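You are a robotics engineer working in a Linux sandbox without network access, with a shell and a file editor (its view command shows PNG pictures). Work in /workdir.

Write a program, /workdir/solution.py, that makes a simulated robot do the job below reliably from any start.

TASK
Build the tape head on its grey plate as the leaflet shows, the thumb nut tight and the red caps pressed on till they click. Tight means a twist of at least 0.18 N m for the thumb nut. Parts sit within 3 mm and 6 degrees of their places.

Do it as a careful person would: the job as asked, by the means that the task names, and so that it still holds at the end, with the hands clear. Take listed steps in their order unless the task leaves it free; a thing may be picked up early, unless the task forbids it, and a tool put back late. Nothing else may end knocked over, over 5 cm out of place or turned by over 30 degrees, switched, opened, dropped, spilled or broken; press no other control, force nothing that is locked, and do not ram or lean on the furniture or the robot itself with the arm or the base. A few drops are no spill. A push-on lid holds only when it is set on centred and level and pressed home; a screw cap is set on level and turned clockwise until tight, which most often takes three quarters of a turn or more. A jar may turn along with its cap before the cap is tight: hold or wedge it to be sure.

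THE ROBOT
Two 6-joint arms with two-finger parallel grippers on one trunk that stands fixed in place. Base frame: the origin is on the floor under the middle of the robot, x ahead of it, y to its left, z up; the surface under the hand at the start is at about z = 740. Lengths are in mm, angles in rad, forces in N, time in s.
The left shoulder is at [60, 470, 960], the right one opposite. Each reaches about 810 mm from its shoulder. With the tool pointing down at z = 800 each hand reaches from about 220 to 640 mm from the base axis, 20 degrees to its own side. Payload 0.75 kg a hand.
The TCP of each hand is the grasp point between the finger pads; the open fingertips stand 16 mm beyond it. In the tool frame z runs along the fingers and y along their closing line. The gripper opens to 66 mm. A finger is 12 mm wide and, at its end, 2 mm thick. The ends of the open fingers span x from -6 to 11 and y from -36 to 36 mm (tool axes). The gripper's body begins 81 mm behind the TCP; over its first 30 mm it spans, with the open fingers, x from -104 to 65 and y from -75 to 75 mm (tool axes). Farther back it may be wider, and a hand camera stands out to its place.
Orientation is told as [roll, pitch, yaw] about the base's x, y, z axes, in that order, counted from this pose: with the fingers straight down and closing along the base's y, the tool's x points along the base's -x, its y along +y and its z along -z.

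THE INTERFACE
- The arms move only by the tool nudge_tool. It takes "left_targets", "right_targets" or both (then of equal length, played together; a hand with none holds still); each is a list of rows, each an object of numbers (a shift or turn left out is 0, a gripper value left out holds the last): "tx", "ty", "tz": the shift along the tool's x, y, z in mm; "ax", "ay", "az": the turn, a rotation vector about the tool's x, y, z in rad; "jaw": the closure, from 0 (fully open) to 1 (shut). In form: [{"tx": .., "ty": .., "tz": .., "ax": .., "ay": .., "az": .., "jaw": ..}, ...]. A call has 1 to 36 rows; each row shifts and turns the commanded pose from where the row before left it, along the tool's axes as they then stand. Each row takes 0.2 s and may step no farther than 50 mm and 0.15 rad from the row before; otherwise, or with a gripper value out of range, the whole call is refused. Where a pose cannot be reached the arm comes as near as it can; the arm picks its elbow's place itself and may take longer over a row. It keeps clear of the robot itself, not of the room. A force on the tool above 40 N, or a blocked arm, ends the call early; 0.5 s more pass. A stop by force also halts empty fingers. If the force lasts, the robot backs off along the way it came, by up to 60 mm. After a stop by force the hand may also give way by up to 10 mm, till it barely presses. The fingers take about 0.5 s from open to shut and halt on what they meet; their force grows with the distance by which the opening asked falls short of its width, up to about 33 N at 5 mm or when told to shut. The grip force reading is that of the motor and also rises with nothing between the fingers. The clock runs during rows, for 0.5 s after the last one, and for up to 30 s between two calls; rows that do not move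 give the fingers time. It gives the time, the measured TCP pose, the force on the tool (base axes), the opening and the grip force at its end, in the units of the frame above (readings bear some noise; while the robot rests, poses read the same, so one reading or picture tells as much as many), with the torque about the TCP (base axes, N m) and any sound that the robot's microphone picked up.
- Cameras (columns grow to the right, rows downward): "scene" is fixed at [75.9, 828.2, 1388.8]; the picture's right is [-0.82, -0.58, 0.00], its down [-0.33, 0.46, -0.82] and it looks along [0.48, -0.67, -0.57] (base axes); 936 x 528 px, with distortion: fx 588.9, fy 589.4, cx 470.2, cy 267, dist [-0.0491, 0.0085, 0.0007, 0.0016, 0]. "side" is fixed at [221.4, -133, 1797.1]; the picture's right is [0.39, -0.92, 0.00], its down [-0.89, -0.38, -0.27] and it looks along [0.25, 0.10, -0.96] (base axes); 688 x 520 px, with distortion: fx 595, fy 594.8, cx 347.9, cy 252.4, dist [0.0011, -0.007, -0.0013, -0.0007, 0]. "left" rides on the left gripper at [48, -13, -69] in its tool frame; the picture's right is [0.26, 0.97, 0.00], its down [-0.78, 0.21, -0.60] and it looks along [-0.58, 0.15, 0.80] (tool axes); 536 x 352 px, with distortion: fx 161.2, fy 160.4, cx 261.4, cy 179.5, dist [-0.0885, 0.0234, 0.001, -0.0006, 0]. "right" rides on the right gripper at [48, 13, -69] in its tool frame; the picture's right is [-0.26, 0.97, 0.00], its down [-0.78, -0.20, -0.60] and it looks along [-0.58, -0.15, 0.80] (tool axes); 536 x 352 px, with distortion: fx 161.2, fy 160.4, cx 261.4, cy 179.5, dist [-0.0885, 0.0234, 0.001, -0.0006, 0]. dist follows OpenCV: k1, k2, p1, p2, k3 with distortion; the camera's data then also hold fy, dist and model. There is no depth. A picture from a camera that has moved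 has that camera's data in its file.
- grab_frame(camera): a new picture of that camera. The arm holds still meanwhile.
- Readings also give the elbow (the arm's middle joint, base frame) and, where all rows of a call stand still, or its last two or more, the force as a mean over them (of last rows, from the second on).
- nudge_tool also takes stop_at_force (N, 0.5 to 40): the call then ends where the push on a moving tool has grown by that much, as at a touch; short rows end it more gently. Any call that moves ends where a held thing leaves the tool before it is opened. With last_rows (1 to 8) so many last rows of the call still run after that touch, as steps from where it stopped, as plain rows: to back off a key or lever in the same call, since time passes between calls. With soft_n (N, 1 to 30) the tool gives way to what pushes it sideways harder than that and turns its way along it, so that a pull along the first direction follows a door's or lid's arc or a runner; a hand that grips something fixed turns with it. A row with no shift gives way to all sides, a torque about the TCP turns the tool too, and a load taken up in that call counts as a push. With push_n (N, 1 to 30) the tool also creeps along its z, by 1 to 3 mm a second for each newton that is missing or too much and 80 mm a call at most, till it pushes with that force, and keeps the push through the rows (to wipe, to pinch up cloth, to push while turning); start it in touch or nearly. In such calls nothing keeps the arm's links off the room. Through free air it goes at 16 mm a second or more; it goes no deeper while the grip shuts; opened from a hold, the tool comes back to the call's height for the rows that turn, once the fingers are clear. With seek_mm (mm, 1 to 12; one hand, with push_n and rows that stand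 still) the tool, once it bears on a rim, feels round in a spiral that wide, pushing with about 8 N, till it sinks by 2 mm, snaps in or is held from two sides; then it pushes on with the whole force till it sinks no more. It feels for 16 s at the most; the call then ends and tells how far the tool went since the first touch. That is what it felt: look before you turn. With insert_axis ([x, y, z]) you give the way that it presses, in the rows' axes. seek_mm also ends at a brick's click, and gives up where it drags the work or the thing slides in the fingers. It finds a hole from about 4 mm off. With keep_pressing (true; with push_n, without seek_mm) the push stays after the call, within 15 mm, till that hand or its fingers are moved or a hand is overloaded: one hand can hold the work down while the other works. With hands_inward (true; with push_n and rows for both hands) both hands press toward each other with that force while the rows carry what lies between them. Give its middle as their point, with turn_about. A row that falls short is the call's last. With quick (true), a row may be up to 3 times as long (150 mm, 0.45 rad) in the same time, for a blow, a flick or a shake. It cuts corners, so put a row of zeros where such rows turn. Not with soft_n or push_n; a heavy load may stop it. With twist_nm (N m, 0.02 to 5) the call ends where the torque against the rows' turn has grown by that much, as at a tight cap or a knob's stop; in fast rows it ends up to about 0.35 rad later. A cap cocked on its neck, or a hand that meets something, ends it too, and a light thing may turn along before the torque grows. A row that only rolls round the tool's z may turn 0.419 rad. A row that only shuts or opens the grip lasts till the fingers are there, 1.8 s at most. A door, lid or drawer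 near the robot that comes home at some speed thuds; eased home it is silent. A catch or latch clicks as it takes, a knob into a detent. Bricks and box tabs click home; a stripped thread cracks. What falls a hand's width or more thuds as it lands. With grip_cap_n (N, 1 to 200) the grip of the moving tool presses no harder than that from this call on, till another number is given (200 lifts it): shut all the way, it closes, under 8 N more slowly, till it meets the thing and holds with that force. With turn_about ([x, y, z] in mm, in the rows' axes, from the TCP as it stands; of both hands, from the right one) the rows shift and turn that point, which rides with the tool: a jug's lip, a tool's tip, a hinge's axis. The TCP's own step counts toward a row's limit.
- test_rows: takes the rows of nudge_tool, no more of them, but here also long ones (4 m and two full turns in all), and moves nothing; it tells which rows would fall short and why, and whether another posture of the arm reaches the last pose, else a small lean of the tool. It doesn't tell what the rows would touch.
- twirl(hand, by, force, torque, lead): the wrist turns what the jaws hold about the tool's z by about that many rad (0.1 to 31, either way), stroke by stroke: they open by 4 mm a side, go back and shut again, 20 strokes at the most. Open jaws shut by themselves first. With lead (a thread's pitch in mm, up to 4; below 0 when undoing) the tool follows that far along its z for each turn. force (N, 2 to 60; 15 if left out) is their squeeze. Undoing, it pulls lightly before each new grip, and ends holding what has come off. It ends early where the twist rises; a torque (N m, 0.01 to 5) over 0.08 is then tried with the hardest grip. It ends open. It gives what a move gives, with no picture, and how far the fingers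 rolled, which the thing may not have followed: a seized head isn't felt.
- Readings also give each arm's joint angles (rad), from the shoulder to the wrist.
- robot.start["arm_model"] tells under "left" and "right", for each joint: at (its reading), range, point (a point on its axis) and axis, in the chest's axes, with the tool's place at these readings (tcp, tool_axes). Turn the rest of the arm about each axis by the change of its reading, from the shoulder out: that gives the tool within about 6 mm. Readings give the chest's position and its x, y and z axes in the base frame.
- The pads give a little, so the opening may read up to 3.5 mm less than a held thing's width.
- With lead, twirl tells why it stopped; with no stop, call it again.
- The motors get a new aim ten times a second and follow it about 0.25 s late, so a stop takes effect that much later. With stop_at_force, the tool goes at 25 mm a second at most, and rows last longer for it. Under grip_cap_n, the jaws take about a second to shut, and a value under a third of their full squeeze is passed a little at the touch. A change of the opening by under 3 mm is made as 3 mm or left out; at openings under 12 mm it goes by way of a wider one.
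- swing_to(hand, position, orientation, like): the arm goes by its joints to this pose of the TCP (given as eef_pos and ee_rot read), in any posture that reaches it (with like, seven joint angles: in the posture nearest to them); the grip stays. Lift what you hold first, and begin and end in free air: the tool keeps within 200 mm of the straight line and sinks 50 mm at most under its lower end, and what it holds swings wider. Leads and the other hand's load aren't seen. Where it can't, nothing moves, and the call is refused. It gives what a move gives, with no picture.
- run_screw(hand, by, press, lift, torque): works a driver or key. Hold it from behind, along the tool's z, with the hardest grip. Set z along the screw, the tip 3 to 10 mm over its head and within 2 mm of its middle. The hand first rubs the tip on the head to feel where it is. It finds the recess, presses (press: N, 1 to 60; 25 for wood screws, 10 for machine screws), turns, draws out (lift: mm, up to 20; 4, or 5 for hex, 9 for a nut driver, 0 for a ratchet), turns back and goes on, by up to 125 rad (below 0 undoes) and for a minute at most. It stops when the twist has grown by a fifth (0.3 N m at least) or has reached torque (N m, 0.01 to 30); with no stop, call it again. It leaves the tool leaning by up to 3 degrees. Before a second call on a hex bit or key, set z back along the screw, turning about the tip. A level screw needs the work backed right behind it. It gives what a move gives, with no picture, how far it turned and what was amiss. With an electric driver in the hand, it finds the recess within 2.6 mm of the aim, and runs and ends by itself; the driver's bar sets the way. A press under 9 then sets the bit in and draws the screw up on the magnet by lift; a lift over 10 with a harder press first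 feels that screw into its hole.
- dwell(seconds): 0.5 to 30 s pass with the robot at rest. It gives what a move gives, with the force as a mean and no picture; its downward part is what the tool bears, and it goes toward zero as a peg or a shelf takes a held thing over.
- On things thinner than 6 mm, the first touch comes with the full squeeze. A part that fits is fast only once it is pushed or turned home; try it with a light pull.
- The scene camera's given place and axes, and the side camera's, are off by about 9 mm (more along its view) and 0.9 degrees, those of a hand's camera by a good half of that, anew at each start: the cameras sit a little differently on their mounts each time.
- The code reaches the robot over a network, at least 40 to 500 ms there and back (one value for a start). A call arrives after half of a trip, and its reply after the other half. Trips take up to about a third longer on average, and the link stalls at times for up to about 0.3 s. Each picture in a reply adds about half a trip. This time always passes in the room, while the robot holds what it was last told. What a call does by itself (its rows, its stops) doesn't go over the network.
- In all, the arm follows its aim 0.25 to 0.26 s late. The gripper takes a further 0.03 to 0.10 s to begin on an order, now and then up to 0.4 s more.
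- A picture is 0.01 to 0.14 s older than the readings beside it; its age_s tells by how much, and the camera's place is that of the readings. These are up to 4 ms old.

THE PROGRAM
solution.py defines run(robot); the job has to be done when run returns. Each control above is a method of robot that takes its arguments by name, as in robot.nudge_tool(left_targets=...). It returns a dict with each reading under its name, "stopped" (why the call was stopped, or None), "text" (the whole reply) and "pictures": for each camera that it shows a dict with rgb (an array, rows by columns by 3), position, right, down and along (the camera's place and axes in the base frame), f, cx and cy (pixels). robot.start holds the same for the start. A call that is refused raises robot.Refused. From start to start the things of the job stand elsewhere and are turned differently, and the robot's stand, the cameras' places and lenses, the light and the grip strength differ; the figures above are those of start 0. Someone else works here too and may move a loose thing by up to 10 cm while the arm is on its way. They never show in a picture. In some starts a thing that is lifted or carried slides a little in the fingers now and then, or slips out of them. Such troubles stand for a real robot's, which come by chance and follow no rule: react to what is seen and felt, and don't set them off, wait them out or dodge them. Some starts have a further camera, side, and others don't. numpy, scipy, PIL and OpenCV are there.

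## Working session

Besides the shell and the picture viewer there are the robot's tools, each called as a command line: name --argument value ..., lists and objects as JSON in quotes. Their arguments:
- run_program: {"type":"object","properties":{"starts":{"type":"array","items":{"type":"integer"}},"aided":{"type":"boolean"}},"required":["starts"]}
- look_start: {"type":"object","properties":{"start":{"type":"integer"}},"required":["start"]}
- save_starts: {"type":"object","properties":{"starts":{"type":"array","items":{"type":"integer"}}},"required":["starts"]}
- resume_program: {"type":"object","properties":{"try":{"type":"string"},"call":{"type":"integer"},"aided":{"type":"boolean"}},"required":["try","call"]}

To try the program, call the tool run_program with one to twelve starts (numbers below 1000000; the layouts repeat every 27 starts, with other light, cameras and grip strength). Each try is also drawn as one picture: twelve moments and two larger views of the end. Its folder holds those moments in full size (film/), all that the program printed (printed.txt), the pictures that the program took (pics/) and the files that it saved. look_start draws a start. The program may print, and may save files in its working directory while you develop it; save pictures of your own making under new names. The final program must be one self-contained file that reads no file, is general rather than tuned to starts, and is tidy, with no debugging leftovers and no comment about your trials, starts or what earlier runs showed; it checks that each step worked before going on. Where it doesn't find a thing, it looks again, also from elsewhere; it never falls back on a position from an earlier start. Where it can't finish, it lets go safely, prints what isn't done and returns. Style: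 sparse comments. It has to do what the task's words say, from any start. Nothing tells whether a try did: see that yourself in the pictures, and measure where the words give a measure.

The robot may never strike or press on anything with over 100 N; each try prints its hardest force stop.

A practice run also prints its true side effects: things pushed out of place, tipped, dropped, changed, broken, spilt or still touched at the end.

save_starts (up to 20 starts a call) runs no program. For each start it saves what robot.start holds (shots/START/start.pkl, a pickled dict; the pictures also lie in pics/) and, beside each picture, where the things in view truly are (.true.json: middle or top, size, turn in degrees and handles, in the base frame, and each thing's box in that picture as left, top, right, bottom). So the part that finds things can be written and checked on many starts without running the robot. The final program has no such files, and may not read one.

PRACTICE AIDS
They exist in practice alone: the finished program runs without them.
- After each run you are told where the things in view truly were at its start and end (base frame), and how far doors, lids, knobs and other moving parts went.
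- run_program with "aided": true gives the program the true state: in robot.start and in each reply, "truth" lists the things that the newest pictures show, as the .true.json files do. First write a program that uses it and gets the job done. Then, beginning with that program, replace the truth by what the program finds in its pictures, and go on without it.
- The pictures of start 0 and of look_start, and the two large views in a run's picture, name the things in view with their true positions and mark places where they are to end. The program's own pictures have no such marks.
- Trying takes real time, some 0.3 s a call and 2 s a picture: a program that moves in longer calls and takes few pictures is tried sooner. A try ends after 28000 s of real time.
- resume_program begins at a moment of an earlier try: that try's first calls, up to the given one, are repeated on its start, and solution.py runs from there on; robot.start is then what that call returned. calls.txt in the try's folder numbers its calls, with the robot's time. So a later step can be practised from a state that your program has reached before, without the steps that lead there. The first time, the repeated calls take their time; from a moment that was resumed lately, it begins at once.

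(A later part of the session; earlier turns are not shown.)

```bash
cd /workdir && cat src/f_room.py src/g_plan.py src/h_find.py; cat dev/harness.py dev/expF.py dev/res.sh dev/sum.sh
```

```text
# ---------------------------------------------------------------- keeping clear

def stance(place, heading, lean):
    """The tool at a place, turned to a heading and leaning that way about its closing line."""
    return shift(*place) @ turn(Z, heading) @ turn(Y, -lean) @ DOWN


def heading_of(pose):
    return np.arctan2(-pose[0, 1], pose[1, 1])


class Room:
    """The obstacles as they are known now, for one hand with a given opening and load."""

    def __init__(self, world, arm, opening, margin, load=None, ignore=()):
        self.arm, self.load = arm, load
        bodies = [body for body in world.bodies if body not in ignore and not isinstance(body.parent, Arm)]
        self.cloud = np.vstack([carry(world.pose(body), body.kind.skin) for body in bodies] + [[(0, 0, -999)]])
        self.walls = [(inv(world.pose(body)), solid, 4 * (body.kind is WALL))
                      for body in bodies if body.kind in (WALL, LEAFLET) for solid in body.kind.solids]
        self.walls.append((np.eye(4), ROBOT_BASE, 15))
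        wedges, loops = fingers(round(opening))
        self.solids = [(s, 2.0) for s in wedges] + [(s, min(5.0, margin)) for s in loops] + [(s, margin) for s in HAND]
        self.corners = np.vstack([solid.skin for solid, _ in self.solids])
        self.margins = np.concatenate([[size] * len(solid.skin) for solid, size in self.solids])

    def spare(self, tool):
        """The least room (mm) left beyond the margins, up to 25."""
        corners = carry(tool, self.corners)
        rooms = [np.where((self.margins > 2) | (corners[:, Z] < 0.5), corners[:, Z] - self.margins, 25)]
        rooms += [solid.gap(carry(back, corners)) - self.margins - extra for back, solid, extra in self.walls]
        near = carry(inv(tool), self.cloud)
        near = near[norm(near - (0, 0, -100)) < 215]
        rooms += [solid.gap(near) - margin for solid, margin in self.solids]
        if self.load:
            kind, pose = self.load
            rooms += [solid.gap(carry(inv(pose), near)) - 4 for solid in kind.solids]
            rooms += [solid.gap(carry(back @ tool @ pose, kind.skin)) - 4 for back, solid, _ in self.walls]
            rooms.append(carry(tool @ pose, kind.skin)[:, Z] - 4)
        return min(25, np.concatenate(rooms).min())

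    def route(self, start, goal):
        """Joint positions from start to goal: up, across and down, as low and direct as is clear."""
        def tool(q):
            return self.arm.pose_at(self.arm.world.state, q)

        a, b, best = tool(start)[:3, 3], tool(goal)[:3, 3], None
        allowed = min(0, self.spare(tool(start)), self.spare(tool(goal))) - 1
        options = itertools.product((0, 20, 45, 75, 110, 160), (0, 45, 100, 170, 250))
        for rise, back in sorted(options, key=lambda option: option[0] + 1.5 * option[1]):
            top = max(a[Z], b[Z]) + rise
            stops = [start, displaced(start, (-back, 0, top - a[Z])), displaced(goal, (-back, 0, top - b[Z])), goal]
            if any(np.any(q < JOINT_LOW) or np.any(q > JOINT_HIGH) for q in stops[1:3]):
                continue
            legs, room = [], 25
            for p, r in zip(stops, stops[1:]):
                count = int(np.ceil(np.abs((r - p) * (550, 550, 450, 200, 260, 180)).max() / 20))
                legs.append([p + (r - p) * (k + 1) / count for k in range(count)])
            for pose in map(tool, itertools.chain(*legs)):
                apart = min(norm(pose[:2, 3] - a[:2]), norm(pose[:2, 3] - b[:2]))
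                room = min(room, self.spare(pose) - min(8, apart / 5))
                if best and room <= best[0] or room < -30:
                    break
            else:
                up, across, down = legs
                best = room, up + across[:2] + across[2:-2][1::2] + across[2:][-2:] + down + [goal]
            if room >= allowed:
                break
        return best[1] if best and best[0] > allowed - 6 else None


# ---------------------------------------------------------------- choosing how to hold a part

LEANS = (0.0, 0.15, 0.3, 0.45, 0.6, 0.7, 0.75, 0.8, 0.85, 0.9)
SPINS = (0.0, *[side * spin for spin in (0.15, 0.3, 0.45, 0.6, 0.8, 1.0, 1.2, 1.45, 1.7, 2.0) for side in (1, -1)])
GRASP_LOW, GRASP_HIGH = JOINT_LOW + (0, 0, 0.22, 0, 0.07, 0), JOINT_HIGH - (0.05, 0.01, 0, 0.05, 0.05, 0.05)


class Grasp:
    """A way to hold a part; tool is the tool's pose in a frame at the part's foot, facing its heading."""

    def __init__(self, arm, kind, lean, variant):
        self.arm, self.kind, self.lean = arm, kind, lean
        self.across, self.may_fit = kind is WIPER and variant < 0, kind is not NUT or lean < 0.2
        self.width = 14 if self.across else kind.width
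        self.opening = min(66, self.width + 2 * kind.play)
        floor = 3.4 if kind is DISC else 0
        height = max(kind.grip_height, floor + 2 + kind.depth * abs(np.cos(lean)) + 5 * abs(np.sin(lean)))
        height = np.interp(abs(lean), (1, 2.2), (height, kind.height - height))
        pads = stance((0, kind.aside * variant, height), 0, lean)
        self.tool = pads @ shift(0 if kind is NUT else -2, 0, kind.depth - FINGERTIP[Z])

    def slack(self, along, across, up, about_along, about_across):
        """Sigmas for the held part's own axes, from those along and across the finger pads."""
        sigmas = np.array([along, across, up, about_along, about_across, 3])
        return sigmas[[1, 0, 2, 4, 3, 5]] if self.across else sigmas

    def at(self, place, heading):
        return place @ turn(Z, heading) @ self.tool

    def headings(self, place, outward):
        """The headings to try, in the place's own axes."""
        if self.kind is WIPER:
            return np.array([0, np.pi]) + self.across * np.pi / 2
        if tilt_of(place) > 0.12:
            return np.arctan2(place[Z, Y], place[Z, X]) + np.arange(32) * np.pi / 16
        return outward - heading_of(place) + np.array(SPINS)

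    def best_heading(self, room, place, rises):
        """(cost, heading) for the part at place, and lifted from there by each of the rises."""
        best, outward = (np.inf, None), np.arctan2(*(place[:2, 3] - self.arm.shoulder[:2, 3])[::-1])
        for heading in self.headings(place, outward):
            tool = self.at(place, heading)
            spin, lean, slant = wrap(heading_of(tool) - outward), tilt_of(tool @ DOWN), abs(tool[Z, Y])
            cost = 0.6 * spin ** 2 + (lean - 0.15) ** 2 + 10 * slant ** 2
            if cost > best[0] or abs(spin) > 2.2 or lean > 1.05 or slant > 0.25:
                continue
            tools = [shift(z=rise) @ tool for rise in rises]
            q = np.array([self.arm.joints_for(tool) for tool in tools])
            if np.any(q < GRASP_LOW) or np.any(q > GRASP_HIGH):
                continue
            strain = np.maximum(0, (6 * (q[:, 1].max() - 1.3), 0.95 - q[:, 2].min(), 0.7 - q[:, 4].min()))
            cost += 5 * strain @ strain
            if cost < best[0]:
                spare = min(room.spare(tool) for tool in tools)
                if spare > -2:
                    best = min(best, (cost + 1.5 * (max(0, 12 - spare) / 12) ** 2, heading), key=lambda pair: pair[0])
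        return best


def grasps(arms, kind, all_round=False):
    variants, steps = (1, -1) if kind in (ROLL, WIPER) else (1,), 6 if kind.radius > 20 else 16
    leans = np.arange(-steps, steps + 1) * 0.15 if all_round else LEANS
    return [Grasp(arm, kind, lean, variant) for arm in arms for lean in leans for variant in variants]


# ---------------------------------------------------------------- finding things

def grid(xs, ys, step):
    x, y = np.meshgrid(np.arange(*xs, step), np.arange(*ys, step), indexing='ij')
    return np.stack([x, y, 0 * x], -1).astype(float)


class Finder:
    """Looks for things in one view by sliding their outlines over the bench."""

    def __init__(self, world, arm, view, fallen=False):
        self.world, self.arm, self.view, self.fallen = world, arm, view, fallen

    @property
    def back(self):
        return inv(self.arm.camera_at(self.world.state))

    def tint(self, name, points, back):
        seen = carry(back, points)
        pixels = self.view.pixels(seen)
        shown = self.view.shows(pixels) & (seen[..., Z] > 20)
        u, v = np.moveaxis(np.rint(pixels * shown[..., None]).astype(int), -1, 0)
        return self.view.tints[name][v, u] * shown

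    def in_sight(self, points, body=None):
        seen = carry(self.back, points)
        keep = np.nonzero(self.view.shows(self.view.pixels(seen)) & (seen[:, Z] > 20))[0]
        for pose, solids, margin in self.world.blinds(self.arm, self.world.state, body):
            back = inv(pose)
            for solid in solids:
                keep = keep[~solid.hides(carry(back, seen[keep]), back[:3, 3], margin)]
        return np.isin(np.arange(len(points)), keep)

    def probes(self, kind, pose, apart, back):
        """Points just inside and just outside a thing's outline."""
        track, eye = Track(self.view, Body(kind, None, fallen=self.fallen), None), inv(back)[:3, 3]
        track.select(back @ pose, [], framed=False)
        points = carry(pose, track.points)
        rim = np.nonzero(track.rim & (points[:, Z] < 70))[0]
        rim = rim[::1 + len(rim) // 48]
        across = np.cross(track.tangents[rim] @ pose[:3, :3].T, points[rim] - eye)
        across *= np.sign(np.sum(across * (track.outward[rim] @ pose[:3, :3].T), 1))[:, None]
        across *= apart / (norm(across)[:, None] + 1e-9)
        return points[rim] - across, points[rim] + across

    def scan(self, kind, rests, spots, apart):
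        """The best poses, with their scores, for a thing that rests in one of the ways at one of the spots."""
        back, found = self.back, []
        for rest in rests:
            marks = spots + carry(rest, kind.mark)
            likely = np.nonzero(self.tint(kind.tint, marks, back) > 0.4)
            places = spots[likely][self.in_sight(marks[likely])]
            cells = np.floor(places[:, :2] / (60 + kind.radius)) @ (1, 1000)
            for cell in np.unique(cells):
                group = places[cells == cell]
                inner, outer = self.probes(kind, shift(*group.mean(0)) @ rest, apart, back)
                if len(inner) < 6:
                    continue
                inner, outer = (group[:, None] - group.mean(0) + points for points in (inner, outer))
                edge = self.tint(kind.tint, inner, back) * (1 - self.tint(kind.tint, outer, back))
                scores = edge.mean(1)
                scores *= np.minimum(1, 3 * self.tint('bench', outer, back).mean(1) + (group[:, Z] > 0))
                leading = np.nonzero(scores > 0.8 * max(0.3, scores.max()))[0]
                found += [(scores[k], shift(*group[k]) @ rest) for k in leading]
        best = []
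        for score, pose in sorted(found, key=lambda pair: -pair[0]):
            if len(best) < 4 and all(norm(pose[:3, 3] - other[:3, 3]) > kind.radius for _, other in best):
                best.append((score, pose))
        return best

    def confirm(self, kind, poses, sigmas, least, widest):
        """Fits the edges from each of the poses, and takes the thing into the world if they match."""
        world, best = self.world, None
        body = world.add(kind, poses[0], sigmas)
        body.fallen = self.fallen
        for pose in poses:
            world.put(body, pose, sigmas)
            state, cover, tracks = world.fit(self.view, self.arm, [body], widest=widest)
            track = tracks.get(body)
            if track: print('   try', kind.name, pose[:3, 3], '%.0f %.2f %d' % (track.size, track.match, track.merit), np.degrees(tilt_of(body.pose_at(state))).round())  #D
            if track and track.match > least and track.size > 8 and (not best or track.merit > best[0]):
                best = track.merit, track.verdict(), pose, state, cover
        if not best:
            return world.remove(body)
        _, body.belief, pose, state, cover = best
        world.put(body, pose, sigmas)
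        world.accept(state, cover)
        return body

    def front_edge(self):
        """Where the green of the bench begins, ahead of the robot."""
        y = self.arm.pose[Y, 3]
        spots = grid((150, 700), (y - 150, y + 150), 3)
        green = self.tint('bench', spots, self.back) > 0.6
        starts = spots[green.argmax(0), 0, X][green.sum(0) > 15]
        return np.median(starts) if len(starts) > 30 else None

    def plate(self, front):
        spots = grid((front + 100, front + 300), (-300, 500), 10)
        for _, pose in self.scan(PLATE, [turn(Z, k * np.pi / 24) for k in range(-12, 12)], spots, 9)[:1]:
            return self.confirm(PLATE, [pose, pose @ turn(Z, np.pi)], (30, 30, 0.02, 0.05, 0.05, 100), 0.55, 14)

    def leaflet(self, plate):
        x, y = self.world.pose(plate)[:2, 3]
        spots = grid((x + 72, x + 160), (y - 75, y + 75), 5)
        for _, pose in self.scan(LEAFLET, [turn(Z, k * 0.03) for k in range(-10, 11)], spots, 6)[:1]:
            return self.confirm(LEAFLET, [pose], (10, 5, 1, 3, 10, 40), 0.35, 6)

    def align(self, leaflet):
        """Slides the leaflet along its foot to where paper, and no bench, is seen."""
        pose, along, offsets = self.world.pose(leaflet), np.arange(-330, 330, 3), np.arange(-90, 91, 3)
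        foot = carry(pose, np.outer(along, (0, 1, 0)) + (7, 0, 4))
        paper = self.tint('pale', foot, self.back) - self.tint('bench', foot, self.back)
        paper = paper * self.in_sight(foot, leaflet)
        scores = np.sign(210 - np.abs(along - offsets[:, None])) @ paper - np.abs(offsets) / 4
        if offsets[scores.argmax()]: print('   align', offsets[scores.argmax()])  #D
        if abs(offsets[scores.argmax()]) > 5:
            self.world.put(leaflet, pose @ shift(y=offsets[scores.argmax()]), (4, 5, 1, 3, 10, 20))

    def has_hole(self, kind, pose):
        """Whether the top is darker in its middle than around it."""
        top = np.vstack([circle(6) * 1.5, circle(12) * (kind.radius + kind.solids[0].bore) / 2]) + (0, 0, kind.height)
        light = self.view.sample(self.view.rgb, self.view.pixels(carry(self.back @ pose, top))[None])[0, :, :2].sum(1)
        return light[:6].min() < 0.8 * np.percentile(light[6:], 20)

    def on_pin(self, kind, seat, rises):
        """Adds a part that is at its seat, or higher up on its pin."""
        spots = seat[:3, 3] + np.outer(rises, (0, 0, 1))
        for _, pose in self.scan(kind, [shift(*-seat[:3, 3]) @ seat], spots, 2.8)[:1]:
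            return self.confirm(kind, [pose], (0.5, 0.5, 2, 10, 10, 0.05), 0.55, 5)

    def landing(self, spots, reach):
        """The spots within reach of the camera, each raised onto the highest broad surface there."""
        spots = spots[norm(spots - inv(self.back)[:3, 3]) < reach]
        for body in self.world.bodies:
            if body.kind in (PLATE, HUB, ROLL, DISC):
                pose, slab = self.world.pose(body), body.kind.solids[0]
                level = spots * (1, 1, 0) + (0, 0, pose[Z, 3] + slab.skin[:, Z].max())
                onto = (slab.gap(carry(inv(pose), level)) < 1) & (level[:, Z] > spots[:, Z])
                spots[onto] = level[onto]
        return spots

    def tumbled(self, kind, spots):
        """Adds a part that has fallen. It may stand on something, lean, lie or be upside down."""
        world, sigmas = self.world, (2, 2, 2, 120, 120, 0.05)
        spots = self.landing(spots, min(500, 22 * kind.radius + 60))
        tilts = np.arange(4 if kind.radius > 20 else 13 if kind is NUT else 7) * np.pi / 12
        rests = [kind.resting(tilt, heading) for tilt in tilts
                 for heading in np.linspace(0, 2 * np.pi, 1 + int(20 * np.sin(tilt)), endpoint=False)]
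        found = [pair for rest in rests for pair in self.scan(kind, [rest], spots, 2.8)[:2]]
        poses = [pose for score, pose in sorted(found, key=lambda pair: -pair[0])[:50]
                 if score > 0.4 and self.in_sight(carry(pose, kind.skin)).mean() > 0.5]
        part = self.confirm(kind, poses, sigmas, 0.5, 5) if poses else None
        if part and kind is NUT:
            pose = world.pose(part)
            world.remove(part)
            part = self.confirm(kind, [pose, pose @ shift(z=22.4) @ turn(X, np.pi)], sigmas, 0.5, 4)
        if part: print('TUMBLED', kind.name, world.pose(part)[:3, 3], 'tilt %.2f' % tilt_of(world.pose(part)))  #D
        if part and not astray(world.pose(part)):
            world.put(part, shift(*world.pose(part)[:2, 3]), 3 * STANDING)
            part.fallen = False
        return part

    def parts(self, kinds, spots):
        """Adds the loose parts that stand at any of the spots. Tall ones go first, as they hide the others."""
        distance = norm(spots - inv(self.back)[:3, 3])
        for kind in sorted(kinds, key=lambda kind: -kind.height):
            rests = [turn(Z, k * np.pi / 10) for k in range(10 if kind is WIPER else 1)]
            sigmas = 20, 20, 0.02, 0.05, 0.05, 200 if kind is WIPER else 0.05
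            for score, pose in self.scan(kind, rests, spots[distance < min(600, 38 * kind.radius)], 2.8):
                if score > 0.5 and self.in_sight(carry(pose, kind.mark[None])).all() and self.world.is_free(kind, pose):
                    print('   score %.2f' % score, end='')  #D
                    part = self.confirm(kind, [pose], sigmas, 0.55, 5)
                    if part and kind in (NUT, SLEEVE) and not self.has_hole(kind, self.world.pose(part)):
                        print('   no hole')  #D
                        self.world.remove(part)

import pickle, time, os
np.set_printoptions(precision=2,suppress=True,linewidth=190)
NAMES={'brake ring':RING,'reel hub':HUB,'amber tape roll':ROLL,'clamp disc':DISC,'spacer sleeve':SLEEVE,'thumb nut':NUT,'guide roller':GUIDE,'pinch roller':PINCH,'retaining cap':CAP,'felt wiper':WIPER,'tape head plate':PLATE}
import builtins
LOG=[]
say=builtins.print
def quiet():
    f=open('debug.txt','w')
    globals()['print']=lambda *a,**k: say(*a,**{**k,'file':f,'flush':True})
class Rec:
    def __init__(s,robot): s.r=robot; s.start=robot.start; s.Refused=robot.Refused; s.n=globals().get('N0',0); s.f=open('log.pkl','wb'); s.put(('start',{},robot.start)); s.truth=robot.start.get('truth'); s.spent={}; s.known={}
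    def put(s,x): pickle.dump(x,s.f); s.f.flush()
    def __getattr__(s,n):
        def f(**k):
            t0=time.time(); r=getattr(s.r,n)(**k); s.spent[n]=round(s.spent.get(n,0)+time.time()-t0,1); s.n+=1; s.put((n,k,r))
            if r.get('truth'): s.truth=r['truth']; s.known.update({(t['name'],tuple(np.round(np.array(t['centre'])/9))):t for t in s.truth})
            extra=[l for l in r.get('text','').split('\n') if l and not l.startswith(('left_','right_','time_s','chest')) and 'joints allow' not in l]
            if extra and n!='grab_frame': print('   <%d %s>'%(s.n,n),' | '.join(extra)[:400])
            return r
        return f
def draw(view,tracks,k=2):
    im=cv2.resize(np.clip(view.rgb,0,255).astype(np.uint8),None,fx=k,fy=k,interpolation=cv2.INTER_CUBIC)
    for t in tracks.values():
        for u,g in zip(t.pixels,t.good): cv2.circle(im,tuple(np.round((u*k+(k-1)/2)*4).astype(int)),2,(255,0,255) if g else (255,255,0),-1,cv2.LINE_AA,2)
    return im[::-1,::-1]

def spy(J,r):
    W=J.world; learn=W.learn
    def f(v,a,bodies):
        before=a.pose; tr=learn(v,a,bodies); d=as_six(inv(before)@a.pose)
        print(r.n,'look',a.name,d,' '.join(f'{b.kind.name.split()[-1]}:{t.size:.0f}/{t.match:.2f}' for b,t in tr.items()))
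        if a.held and a.held in W.bodies: print('     held',W.state[a.held.slots],'w',a.opening,W.pose(a.held)[:3,3]+[0,0,740+a.held.kind.height/2],[(t['centre'],t['tilt']) for t in r.truth or [] if NAMES.get(t['name']) is a.held.kind])
        cv2.imwrite(f'o{r.n:04d}.jpg',draw(v,tr)[...,::-1])
        pickle.dump(dict(n=r.n,hand=a.name,camera=a.camera_at(W.state),tool=a.pose,opening=a.opening,bodies=[(id(b),b.kind.name,W.pose(b),'held' if isinstance(b.parent,Arm) else 'on' if b.parent else 'free') for b in W.bodies]),r.g); r.g.flush()
        return tr
    W.learn=f; r.g=open('poses.pkl','wb')

import io
def _consts(): return {k:v for k,v in globals().items() if isinstance(v,(type,Kind)) and getattr(v,'__module__',None)==Job.__module__ or k=='HAND'}
def dump_job(J,path,extra=None):
    names={id(v):k for k,v in _consts().items()}
    class P(pickle.Pickler):
        def persistent_id(s,o):
            if o is J.robot: return 'robot'
            return names.get(id(o))
    learn=J.world.__dict__.pop('learn',None); J.finder=None
    keep=[(a,a.reply) for a in J.arms]
    for a in J.arms: a.reply={k:v for k,v in a.reply.items() if k!='pictures'}
    with open(path,'wb') as f: P(f).dump((J,extra))
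    for a,x in keep: a.reply=x
    if learn: J.world.learn=learn
def load_job(path,robot):
    C=_consts()
    class U(pickle.Unpickler):
        def persistent_load(s,k): return robot if k=='robot' else C[k]
    J,e=U(open(path,"rb")).load()
    J.world.__dict__.setdefault("dice",np.random.default_rng(0)); J.__dict__.setdefault("tried",[]); J.__dict__.setdefault("fallen",set()); J.__dict__.setdefault("margin",9.0); J.__dict__.setdefault("sounds",[])
    for a in J.arms: a.sounds=J.sounds
    for b in J.world.bodies+[a.jaws for a in J.arms]: b.__dict__.setdefault("fallen",False)
    for a in J.arms: a.__dict__.setdefault("adrift",False); a.__dict__.setdefault("shut",False)
    for s in J.sites: s.caught=s.entry-min(6,(s.entry-s.stop)/2)
    return J,e

def checkpoints(J,r):
    fill=Job.fill
    def f(s,site):
        dump_job(J,f'job{r.n}.pkl'); print('CHECKPOINT',r.n,site.kind.name,'t',J.arms[0].reply['time_s'],J.arms[1].reply['time_s'])
        return fill(s,site)
    Job.fill=f

def report(J,r):
    W=J.world; T=[t for t in r.known.values() if t['name'] in NAMES]; out=[]
    P=W.pose(J.plate); used=set(); errs=[0]
    tp=[t for t in T if t['name']=='tape head plate']
    off=np.r_[P[:2,3]-tp[0]['centre'][:2]] if tp else np.zeros(2)
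    for t in T:
        c=[(norm(W.pose(b)[:2,3]-t['centre'][:2]-off),i) for i,b in enumerate(W.bodies) if b.kind is NAMES[t['name']]]
        if c and min(c)[0]<20: used.add(min(c)[1]); errs.append(min(c)[0])
        else: out.append(f"MISS {t['name']}{t['centre'][:2]}")
    for i,b in enumerate(W.bodies):
        if b.kind in PARTS and i not in used: out.append(f'FALSE {b.kind.name}{W.pose(b)[:2,3]}')
    f=lambda k:[(inv(P)@W.pose(b))[:3,3].round().tolist()+[round(float(heading_of(W.pose(b))),2)] for b in W.bodies if b.kind is k]
    say('REPORT',P[:2,3],'off',off,'yaw %.2f'%heading_of(P),'front %.0f'%(J.front-P[0,3]),'err %.1f'%max(errs),'L',f(LEAFLET),'W',f(WALL),' '.join(out),[k.name for k in J.missing()],flush=True)
def run(robot):
    quiet(); r=Rec(robot); J=Job(r); W=J.world; spy(J,r); checkpoints(J,r)
    try:
        J.find_plate(); J.search(J.missing,least=len(LOOKOUTS))
        for s in J.sites: J.fill(s)
    except (Lost,*J.mishaps) as t: say('Stopped',t)
    J.leave(); pickle.dump(LOG,open('follow.pkl','wb')); say([s.kind.name for s in J.sites if not s.done])
#!/bin/sh
# res.sh RUN N LAST 'extra code'
cd /workdir; cat > dev/expR.py <<F
N0=$2
def run(robot):
    quiet(); r=Rec(robot); J,_=load_job('/workdir/runs/$1/job$2.pkl',r); W=J.world; L,R=J.arms; spy(J,r); checkpoints(J,r)
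    $4
    try:
        for s in J.sites[:$3]:
            if not s.done: J.fill(s)
    except (Lost,*J.mishaps) as t: say('Stopped',t)
    J.leave(); say([s.kind.name for s in J.sites if not s.done])
F
sh dev/build.sh expR
#!/bin/sh
# sum.sh RUNPREFIX: troubles per start
cd /workdir; for d in runs/$1_start*; do echo "$d snaps $(grep -c 'heard: snap' $d/debug.txt) blocked $(grep -c BLOCKED $d/debug.txt) early $(grep -c EARLY $d/debug.txt) restarts $(grep -c restart $d/debug.txt) | $(grep -E 'TROUBLE|TUMBLED|heard: [^s]' $d/debug.txt | cut -c1-70 | tr '\n' ';' | cut -c1-400)"; done
```

```bash
cd /workdir && grep -n "CHECKPOINT" runs/036_start200/debug.txt | head -20; awk '/CHECKPOINT 279/{f=1} /CHECKPOINT/{if(f&&$2!=279)exit} f' runs/036_start200/debug.txt | cut -c1-220 | head -120; cat dev/t62.py dev/t64.py; ls dev; cat dev/expS2.py
```

```text
40:CHECKPOINT 34 brake ring t 66.8 80.1
71:CHECKPOINT 79 reel hub t 146.2 86.5
103:CHECKPOINT 117 tape roll t 200.2 86.5
125:CHECKPOINT 150 clamp disc t 243.0 86.5
167:CHECKPOINT 217 spacer sleeve t 346.7 299.1
200:CHECKPOINT 279 thumb nut t 439.1 393.1
385:CHECKPOINT 484 pinch roller t 741.7 484.5
445:CHECKPOINT 522 guide roller t 792.2 484.5
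527:CHECKPOINT 579 guide roller t 883.4 836.7
583:CHECKPOINT 615 red cap t 890.1 939.5
633:CHECKPOINT 650 red cap t 890.1 986.0
753:CHECKPOINT 732 red cap t 1104.6 1029.7
803:CHECKPOINT 766 felt wiper t 1113.6 1157.5
CHECKPOINT 279 thumb nut t 439.1 393.1
PLAN thumb nut 3.4 right 0.45 False -0.17161690855906064 (array([425.2,  70. ]), np.float64(0.0)) 0.9761566525633393
283 look right [-0.15  0.23  0.18  1.68 -0.68 -0.14] plate:75/0.81 leaflet:18/1.00 wall:5/1.00 roller:8/1.00 nut:33/1.00 wiper:35/0.91 roller:75/0.95 cap:41/0.96 cap:16/0.90
286 look right [-0.13  0.32 -0.48 -2.71  0.23 -0.4 ] plate:31/0.51 wall:0/0.00 roller:4/0.78 nut:33/0.97 roller:78/0.74 cap:26/0.80 cap:3/0.03 cap:14/0.69
   load [(49, np.float64(0.93)), (54, np.float64(0.96))]
293 look right [ 0.   -0.24  0.11  0.52  1.43 -0.13] plate:49/0.76 wall:0/0.00 nut:25/0.93 wiper:22/0.81 roller:78/0.92 cap:42/0.88
     held [ 0.36 -0.06 -0.1   0.32  2.07 -0.  ] w 28.7 [ 465.19 -178.17  765.72] [([458.0, -178.0, 766.0], 1)]
   load [(56, np.float64(1.0)), (57, np.float64(1.0))]
295 look right [-0.11 -0.25 -0.    2.95 -2.1  -2.19] plate:168/0.74 leaflet:23/1.00 wall:0/0.00 roller:93/0.86 hub:13/0.47 nut:25/1.00 sleeve:11/0.92 roll:25/0.84 disc:11/0.82
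     held [ 0.62 -0.07 -0.24  0.6   5.92 -0.  ] w 28.7 [423.53  69.84 768.77] [([417.0, 69.0, 770.0], 0)]
302 look right [-0.2   0.06  0.   -0.92  0.44  1.39] plate:214/0.71 leaflet:26/1.00 wall:0/0.00 roller:60/0.98 hub:16/0.40 nut:34/1.00 sleeve:8/0.61 roll:28/0.83 disc:16/0.85
PLAN thumb nut 0.3 left 0.15 False -2.1032718169028723 None -0.6057931544655375
306 look left [ 0.18 -0.38  0.08  1.07 -0.42 -2.46] plate:142/0.76 leaflet:21/0.31 wall:4/0.84 roller:28/0.98 roller:23/1.00 hub:29/0.63 nut:38/1.00 roll:30/0.96 wiper:22/0.73 cap:22/0.99 cap:10/0.84 cap:4/0.00 disc:0/0.
309 look left [-0.09 -0.08  0.25  1.03 -0.99 -1.61] plate:153/0.63 leaflet:18/0.09 wall:0/0.00 roller:27/0.99 roller:27/0.97 hub:17/0.00 nut:37/0.97 roll:17/0.93 wiper:29/0.73 cap:18/0.94 cap:9/0.83
   load [(50, np.float64(0.84)), (51, np.float64(0.92))]
317 look left [ 0.11 -0.16  0.02  0.35 -0.37 -0.41] plate:90/0.84 leaflet:18/0.09 wall:0/0.00 hub:23/0.00 nut:30/0.84 roll:22/1.00 cap:19/0.95 cap:10/0.80 cap:2/0.00 disc:0/0.00
     held [ 0.52  0.   -0.15 -0.37  1.75  0.  ] w 28.9 [425.7   68.06 765.52] [([421.0, 68.0, 766.0], 0)]
   load [(50, np.float64(0.84)), (50, np.float64(0.88))]
319 look left [ 0.02  0.47  0.08  0.76 -1.43  0.99] plate:110/0.97 leaflet:35/0.98 wall:6/1.00 roller:24/1.00 hub:52/0.87 nut:30/0.84 sleeve:22/1.00 roll:90/0.62 disc:79/1.00
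     held [ 0.53  0.02 -0.23 -0.54  4.2   0.  ] w 28.9 [541.28 142.59 870.69] [([536.0, 142.0, 871.0], 0)]
   load [(50, np.float64(0.84)), (50, np.float64(0.92))]
323 look left [ 0.07 -0.07 -0.07  0.45 -0.41  0.14] plate:95/0.96 leaflet:37/0.98 wall:5/1.00 roller:14/1.00 hub:49/0.95 nut:30/0.84 sleeve:6/0.60 roll:88/0.66 disc:74/0.98
     held [ 0.57  0.02 -0.31 -0.64  4.92  0.  ] w 28.9 [539.93 139.19 851.11] [([534.0, 138.0, 852.0], 0)]
TROUBLE Stopped('the hand does not get to its place')
Mishap with the thumb nut: the hand does not get to its place
   load [(52, np.float64(0.84)), (51, np.float64(0.88))]
330 look left [ 0.11 -0.09 -0.39  0.58 -0.64 -0.56] plate:105/0.94 leaflet:40/0.99 wall:5/1.00 roller:15/1.00 hub:49/0.93 nut:30/0.84 sleeve:34/1.00 roll:90/0.65 cap:7/1.00 disc:81/1.00
     held [ 0.58  0.03 -0.34 -0.72  5.54  0.  ] w 28.9 [541.86 136.82 878.57] [([536.0, 136.0, 879.0], 1)]
   load [(54, np.float64(0.92)), (54, np.float64(0.96))]
332 look left [ 0.39  0.5  -0.19 -0.93 -0.59 -0.01] plate:50/0.67 leaflet:13/1.00 nut:30/0.92
     held [ 0.65  0.03 -0.4  -0.91  4.15  0.  ] w 28.9 [507.41 260.73 767.08] [([502.0, 259.0, 767.0], 0)]
339 look left [-0.08  0.   -0.21 -1.46 -0.28  1.36] plate:70/0.94 leaflet:80/0.99 hub:16/0.68 nut:37/1.00 roll:20/0.79
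PLAN thumb nut 0.9 left 0.15 False 0.0010241371244690267 None -0.6059656605871299
342 look left [-0.11  0.05 -0.11 -0.88 -0.49 -0.14] plate:72/0.98 leaflet:80/0.99 hub:19/0.85 nut:37/1.00 roll:20/0.85
345 look left [ 0.15  0.17 -0.07 -0.69 -0.37  0.11] plate:52/0.64 leaflet:50/1.00 hub:8/0.64 nut:37/1.00 roll:25/0.64
   load [(46, np.float64(0.83)), (48, np.float64(0.91))]
350 look left [ 0.05  0.18 -0.06 -0.41  0.05 -0.34] plate:46/0.60 leaflet:13/1.00 nut:28/0.83
     held [-0.11  0.09 -0.07 -0.3   0.8  -0.  ] w 28.3 [505.77 259.91 768.48] [([501.0, 259.0, 769.0], 0)]
   load [(45, np.float64(0.83)), (49, np.float64(1.0))]
352 look left [ 0.33 -0.06  0.28  0.04 -0.73  0.97] plate:105/0.98 leaflet:33/0.98 wall:5/1.00 roller:41/0.97 hub:53/0.98 nut:28/0.83 sleeve:16/1.00 roll:85/0.89 disc:74/1.00
     held [-0.1   0.11 -0.13 -0.42  1.38 -0.  ] w 28.3 [536.01 139.27 865.43] [([530.0, 139.0, 866.0], 1)]
   load [(47, np.float64(0.87)), (49, np.float64(0.96))]
356 look left [-0.02  0.05 -0.02 -0.16 -0.74 -0.03] plate:93/0.98 leaflet:36/0.98 roller:23/1.00 hub:49/0.98 nut:28/0.87 sleeve:4/1.00 roll:88/0.72 disc:72/1.00
     held [-0.07  0.12 -0.18 -0.46  1.32 -0.  ] w 28.3 [540.43 138.82 847.03] [([535.0, 138.0, 848.0], 0)]
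aligned [0.33 0.44 0.18]
97.5 [-0.19  0.38 -0.34] [-3.8  3.   2.1]
92.5 [0.04 0.42 0.33] [-9.9  8.1  2.3]
91.0 [0.44 0.31 1.35] [ 3.4 -2.9 10.1]
368 look left [-0.01 -0.38 -0.27 -0.07 -2.02 -3.09] plate:179/0.96 leaflet:63/0.71 wall:2/0.85 roller:20/1.00 hub:52/0.96 nut:37/0.87 roll:102/0.76 wiper:20/0.79 roller:20/0.99 cap:18/0.98 cap:10/0.82 disc:104/0.82
seated [ 0.14 -0.03  0.22  0.41  0.56 -0.  ] 37 0.87
372 look left [ 0.22  0.3  -0.02 -0.58 -1.41 -2.33] plate:66/0.91 leaflet:21/1.00 roller:92/0.97 hub:20/0.65 nut:48/0.93 roll:79/0.68 disc:82/1.00
TROUBLE Stopped('the hand does not get to its place')
Mishap with the thumb nut: the hand does not get to its place
380 look left [ 0.03  0.58  0.29 -1.89  0.18 -0.34] plate:43/0.27 leaflet:20/1.00 roller:41/0.97 hub:23/0.00 nut:29/0.04 roll:90/0.21 disc:77/0.19
   <381 nudge_tool> stops so far: 1, the hardest at 40 N | stopped in row 7 (left hand): the force on the tool passed its limit at 40 N (the readings are from after the stop); the commanded pose is now the measured one
TROUBLE Stopped('stopped in row 7 (left hand): the force on the tool passed its limit at 40 N (the readings are from after the stop); the commanded pose is now the measured one')
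Mishap with the thumb nut: stopped in row 7 (left hand): the force on the tool passed its limit at 40 N (the readings are from after the stop); the commanded pose is now the measured one
   <382 swing_to> stops so far: 1, the hardest at 40 N
   <383 nudge_tool> stops so far: 2, the hardest at 40 N | stopped in row 4 (left hand): the force on the tool passed its limit at 40 N (the readings are from after the stop); the commanded pose is now the measured one
TROUBLE Stopped('stopped in row 4 (left hand): the force on the tool passed its limit at 40 N (the readings are from after the stop); the commanded pose is now the measured one')
Mishap with the thumb nut: stopped in row 4 (left hand): the force on the tool passed its limit at 40 N (the readings are from after the stop); the commanded pose is now the measured one
   <384 swing_to> stops so far: 2, the hardest at 40 N
   <385 nudge_tool> stops so far: 2, the hardest at 40 N
   restart 0.12 0.87
386 look left [ 0.14  0.1  -0.11 -1.09  0.73  0.79] plate:48/0.89 leaflet:22/1.00 wall:1/0.31 hub:29/0.84 nut:44/0.81 roll:87/0.83 disc:91/1.00
   <387 nudge_tool> stops so far: 2, the hardest at 40 N
   <388 nudge_tool> stops so far: 2, the hardest at 40 N
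   <389 nudge_tool> stops so far: 2, the hardest at 40 N
390 look left [ 0.35 -0.2   0.04  0.87  0.73 -2.43] plate:54/0.94 leaflet:21/1.00 roller:51/0.93 hub:31/0.86 nut:38/0.88 roll:81/0.83 disc:78/0.95
   <391 nudge_tool> stops so far: 2, the hardest at 40 N
   <392 nudge_tool> stops so far: 2, the hardest at 40 N
   <393 nudge_tool> stops so far: 2, the hardest at 40 N
   <394 nudge_tool> stops so far: 2, the hardest at 40 N
regrip [ 0.39 -0.37 -0.16] 92.3911356720062 [-2.05 -2.01  0.81] 0.6528287260781638
   <395 nudge_tool> stops so far: 2, the hardest at 40 N
   <396 nudge_tool> stops so far: 2, the hardest at 40 N
stroke 0.03315033875548548 [ 1.01 -0.02 14.1 ] 28.2 [ 2.1 -1.6 -0.9]
   <397 nudge_tool> stops so far: 2, the hardest at 40 N
   <398 nudge_tool> stops so far: 2, the hardest at 40 N
399 look left [-0.06 -0.12 -0.34  0.83  0.25 -1.28] plate:45/0.95 leaflet:21/1.00 roller:42/0.97 hub:28/0.91 nut:38/0.66 roll:71/0.78 disc:65/0.98
   <400 nudge_tool> stops so far: 2, the hardest at 40 N
   <401 nudge_tool> stops so far: 2, the hardest at 40 N
regrip [-0.08 -0.32 -0.08] 92.05989398407996 [1.28 0.2  2.75] 0.6647196251674257
   <402 nudge_tool> stops so far: 2, the hardest at 40 N
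   <403 nudge_tool> stops so far: 2, the hardest at 40 N
stroke 0.0347074902834703 [ 0.51 -0.34 13.5 ] 28.6 [-1.4  0.6  3.5]
   <404 nudge_tool> stops so far: 2, the hardest at 40 N
   <405 nudge_tool> stops so far: 2, the hardest at 40 N
406 look left [-0.24 -0.09  0.2   0.09 -0.05 -1.18] plate:42/0.95 leaflet:20/1.00 roller:37/0.97 hub:28/0.91 nut:38/0.59 roll:67/0.75 disc:66/0.98
   <407 nudge_tool> stops so far: 2, the hardest at 40 N
   <408 nudge_tool> stops so far: 2, the hardest at 40 N
   <409 nudge_tool> stops so far: 2, the hardest at 40 N
   <410 nudge_tool> stops so far: 2, the hardest at 40 N
   <411 nudge_tool> stops so far: 2, the hardest at 40 N
   <412 nudge_tool> stops so far: 2, the hardest at 40 N
regrip [1.49 0.36 2.56] 91.33659539572578 [-0.72  4.67 -1.  ] 0.6549382727746994
   <413 nudge_tool> stops so far: 2, the hardest at 40 N
   <414 nudge_tool> stops so far: 2, the hardest at 40 N
stroke 0.019260730524840685 [ 0.22  0.02 16.88] 29.1 [-0.2 -0.5 -1.2]
   <415 nudge_tool> stops so far: 2, the hardest at 40 N
   <416 nudge_tool> stops so far: 2, the hardest at 40 N
417 look left [ 0.03  0.01 -0.29 -0.    0.86 -1.31] plate:45/0.95 leaflet:21/1.00 roller:45/1.00 hub:26/0.95 nut:38/0.22 roll:77/0.80 disc:70/0.98
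   <418 nudge_tool> stops so far: 2, the hardest at 40 N
   <419 nudge_tool> stops so far: 2, the hardest at 40 N
   <420 nudge_tool> stops so far: 2, the hardest at 40 N
regrip [ 0.41  0.35 -0.5 ] 91.38197347024985 [ 2.08 -0.81  0.66] 0.665265312589697
   <421 nudge_tool> stops so far: 2, the hardest at 40 N
   <422 nudge_tool> stops so far: 2, the hardest at 40 N
stroke 0.03056884672449339 [ 0.3  -0.42 13.71] 28.6 [-12.7   8.2   0.2]
   <423 nudge_tool> stops so far: 2, the hardest at 40 N
   <424 nudge_tool> stops so far: 2, the hardest at 40 N
425 look left [ 0.14 -0.02  0.06  0.68  0.32 -0.91] plate:44/0.98 leaflet:20/1.00 roller:42/0.94 hub:28/0.91 nut:38/0.72 roll:69/0.72 disc:66/1.00
   <426 nudge_tool> stops so far: 2, the hardest at 40 N
   <427 nudge_tool> stops so far: 2, the hardest at 40 N
   <428 nudge_tool> stops so far: 2, the hardest at 40 N
   <429 nudge_tool> stops so far: 2, the hardest at 40 N
   <430 nudge_tool> stops so far: 2, the hardest at 40 N
   <431 nudge_tool> stops so far: 2, the hardest at 40 N
regrip [-0.1   0.67 -2.63] 89.49724028767456 [-8.14 -5.01  0.28] 0.6561071337332501
   <432 nudge_tool> stops so far: 2, the hardest at 40 N
from lib import *
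run,a,b=sys.argv[1],int(sys.argv[2]),int(sys.argv[3]); h=sys.argv[4] if len(sys.argv)>4 else 'left'
with open(f'/workdir/runs/{run}/log.pkl','rb') as f:
    src=open(f'/workdir/runs/{run}/solution.py').read(); i=int(src.split('\nN0=')[1].split()[0]) if '\nN0=' in src else 0; i-=1
    while i<b:
        n,k,r=pickle.load(f); i+=1
        if i<a: continue
        if n=='grab_frame': print(i,'frame',[(t['name'][:9],t['centre'],t['tilt']) for t in r.get('truth') or [] if t['name'] in('thumb nut','tape head plate')]); continue
        rows=k.get(h+'_targets') or []
        s=np.sum([[x.get(c,0) for c in ROW_KEYS] for x in rows],0) if rows else ''
        print(i,n[:5],len(rows),s,'pos',np.array(r[h+'_eef_pos']),'F',np.array(r[h+'_force']),'w',r[h+'_gripper_width'],'q',np.array2string(np.array(r[h+'_joint angles'])[[0,1,3,4,5,6]],precision=3))
from aims import *
np.set_printoptions(precision=0,formatter={'float':lambda x:'%4.0f'%x})
run,a,b=sys.argv[1],int(sys.argv[2]),int(sys.argv[3]); last={}
for i,h,k,r,qa,qm,A,T in aims(run):
    L=Linkage(World(),h); L.read(r); qm=L.q
    if a<=i<=b and h in last:
        qa0,qm0=last[h]
        print(i,len(k.get(h+'_targets',[])),'daim',(qa-qa0)[:5]*1000,'moved',(qm-qm0)[:5]*1000,'lag',(qa+Arm.SAG*weight_levers(qm)-qm)[:5]*1000,'t %.1f'%r['time_s'])
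    last[h]=qa,qm
    if i>b: break
agree.py
aims.py
ba.pkl
ba.py
build.sh
cal.py
common.py
crop.py
drop.py
eng.py
expA.py
expB.py
expC.py
expD.py
expE.py
expF.py
expG.py
expH.py
expN.py
expN2.py
expN3.py
expR.py
expS.py
expS2.py
final_035.py
fing.py
fing2.py
harness.py
ins.py
kin.py
lib.py
logs.py
mo.py
nut.py
rep9.py
res.sh
sum.sh
survey.py
sweep.py
t1.py
t10.py
t11.py
t12.py
t13.py
t14.py
t15.py
t16.py
t17.py
t18.py
t19.py
t2.py
t20.py
t21.py
t22.py
t23.py
t24.py
t25.py
t26.py
t27.py
t28.py
t29.py
t3.py
t30.py
t31.py
t4.py
t40.py
t41.py
t42.py
t43.py
t44.py
t45.py
t46.py
t47.py
t48.py
t49.py
t5.py
t50.py
t51.py
t52.py
t53.py
t54.py
t55.py
t56.py
t57.py
t58.py
t6.py
t60.py
t61.py
t62.py
t63.py
t64.py
t7.py
t8.py
t9.py
tilt.py
def run(robot):
    quiet(); r=Rec(robot); J=Job(r); L,R=J.arms
    np.set_printoptions(formatter={'float':lambda x:'%4.0f'%x})
    R.swing(R.joints_for(J.home(R)))
    out=open('steps.txt','w')
    for tag,q in (('mid',(-0.8,0.6,1.2,0,1.34,0)),('far',(-0.63,1.0,0.5,0,1.64,0))):
        q=np.array(q,float); q[0]=-1.0 if tag=='mid' else -1.15
        L.swing(q-(0,0.3,0,0,-0.3,0)); base=L.aim; q0=backward(base); m0=L.q
        say(tag,L.pose[:3,3],file=out)
        for name,step,n in (('tx+',dict(tx=.5),14),('tx-',dict(tx=-.5),24),('rest',{},3),('tz+',dict(tz=.7),20),('tz-',dict(tz=-.7),30),('rest',{},3)):
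            for i in range(n):
                L.aim=L.aim@change([step.get(k,0) for k in ROW_KEYS]); L.send([step or {'tx':0}])
                say(name,'aim',(backward(L.aim)-q0)[[0,1,2,4]]*1000,'q',(L.q-m0)[[0,1,2,4]]*1000,'miss*10',as_six(inv(L.aim)@forward(L.q))[[0,2,4]]*(10,10,1),file=out,flush=True)
```

```bash
cd /workdir && grep -h "TROUBLE" runs/03[46]_start*/debug.txt | sort | uniq -c; grep -h "Mishap" runs/035_start*/printed.txt | sort | uniq -c; grep -l "does not get" runs/0[23]*_start*/debug.txt runs/035*/printed.txt
```

```text
      1 TROUBLE Retry('it is not seen in its place')
     12 TROUBLE Retry('it is not where it was')
      1 TROUBLE Stopped('stopped in row 1 (right hand): the held thing left the tool; the commanded pose is now the measured one')
      1 TROUBLE Stopped('stopped in row 4 (left hand): the force on the tool passed its limit at 40 N (the readings are from after the stop); the commanded pose is now the measured one')
      1 TROUBLE Stopped('stopped in row 4 (left hand): the held thing left the tool; the commanded pose is now the measured one')
      1 TROUBLE Stopped('stopped in row 5 (right hand): the held thing left the tool; the commanded pose is now the measured one')
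      1 TROUBLE Stopped('stopped in row 6 (left hand): the held thing left the tool; the commanded pose is now the measured one')
      1 TROUBLE Stopped('stopped in row 7 (left hand): the force on the tool passed its limit at 40 N (the readings are from after the stop); the commanded pose is now the measured one')
      5 TROUBLE Stopped('the hand does not get to its place')
      1 Mishap with the clamp disc: stopped in row 10 (right hand): the held thing left the tool; the commanded pose is now the measured one
      1 Mishap with the red cap: it is not where it was
      1 Mishap with the red cap: the hand does not get to its place
      1 Mishap with the reel hub: it is not where it was
      1 Mishap with the spacer sleeve: it is not where it was
      1 Mishap with the thumb nut: stopped in row 4 (left hand): the held thing left the tool; the commanded pose is now the measured one
      1 Mishap with the thumb nut: the hand does not get to its place
runs/020_start108/debug.txt
runs/022_start124/debug.txt
runs/022_start130/debug.txt
runs/032_start143/debug.txt
runs/032_start148/debug.txt
runs/036_start180/debug.txt
runs/036_start200/debug.txt
runs/035_start200/printed.txt
runs/035_start210/printed.txt
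```

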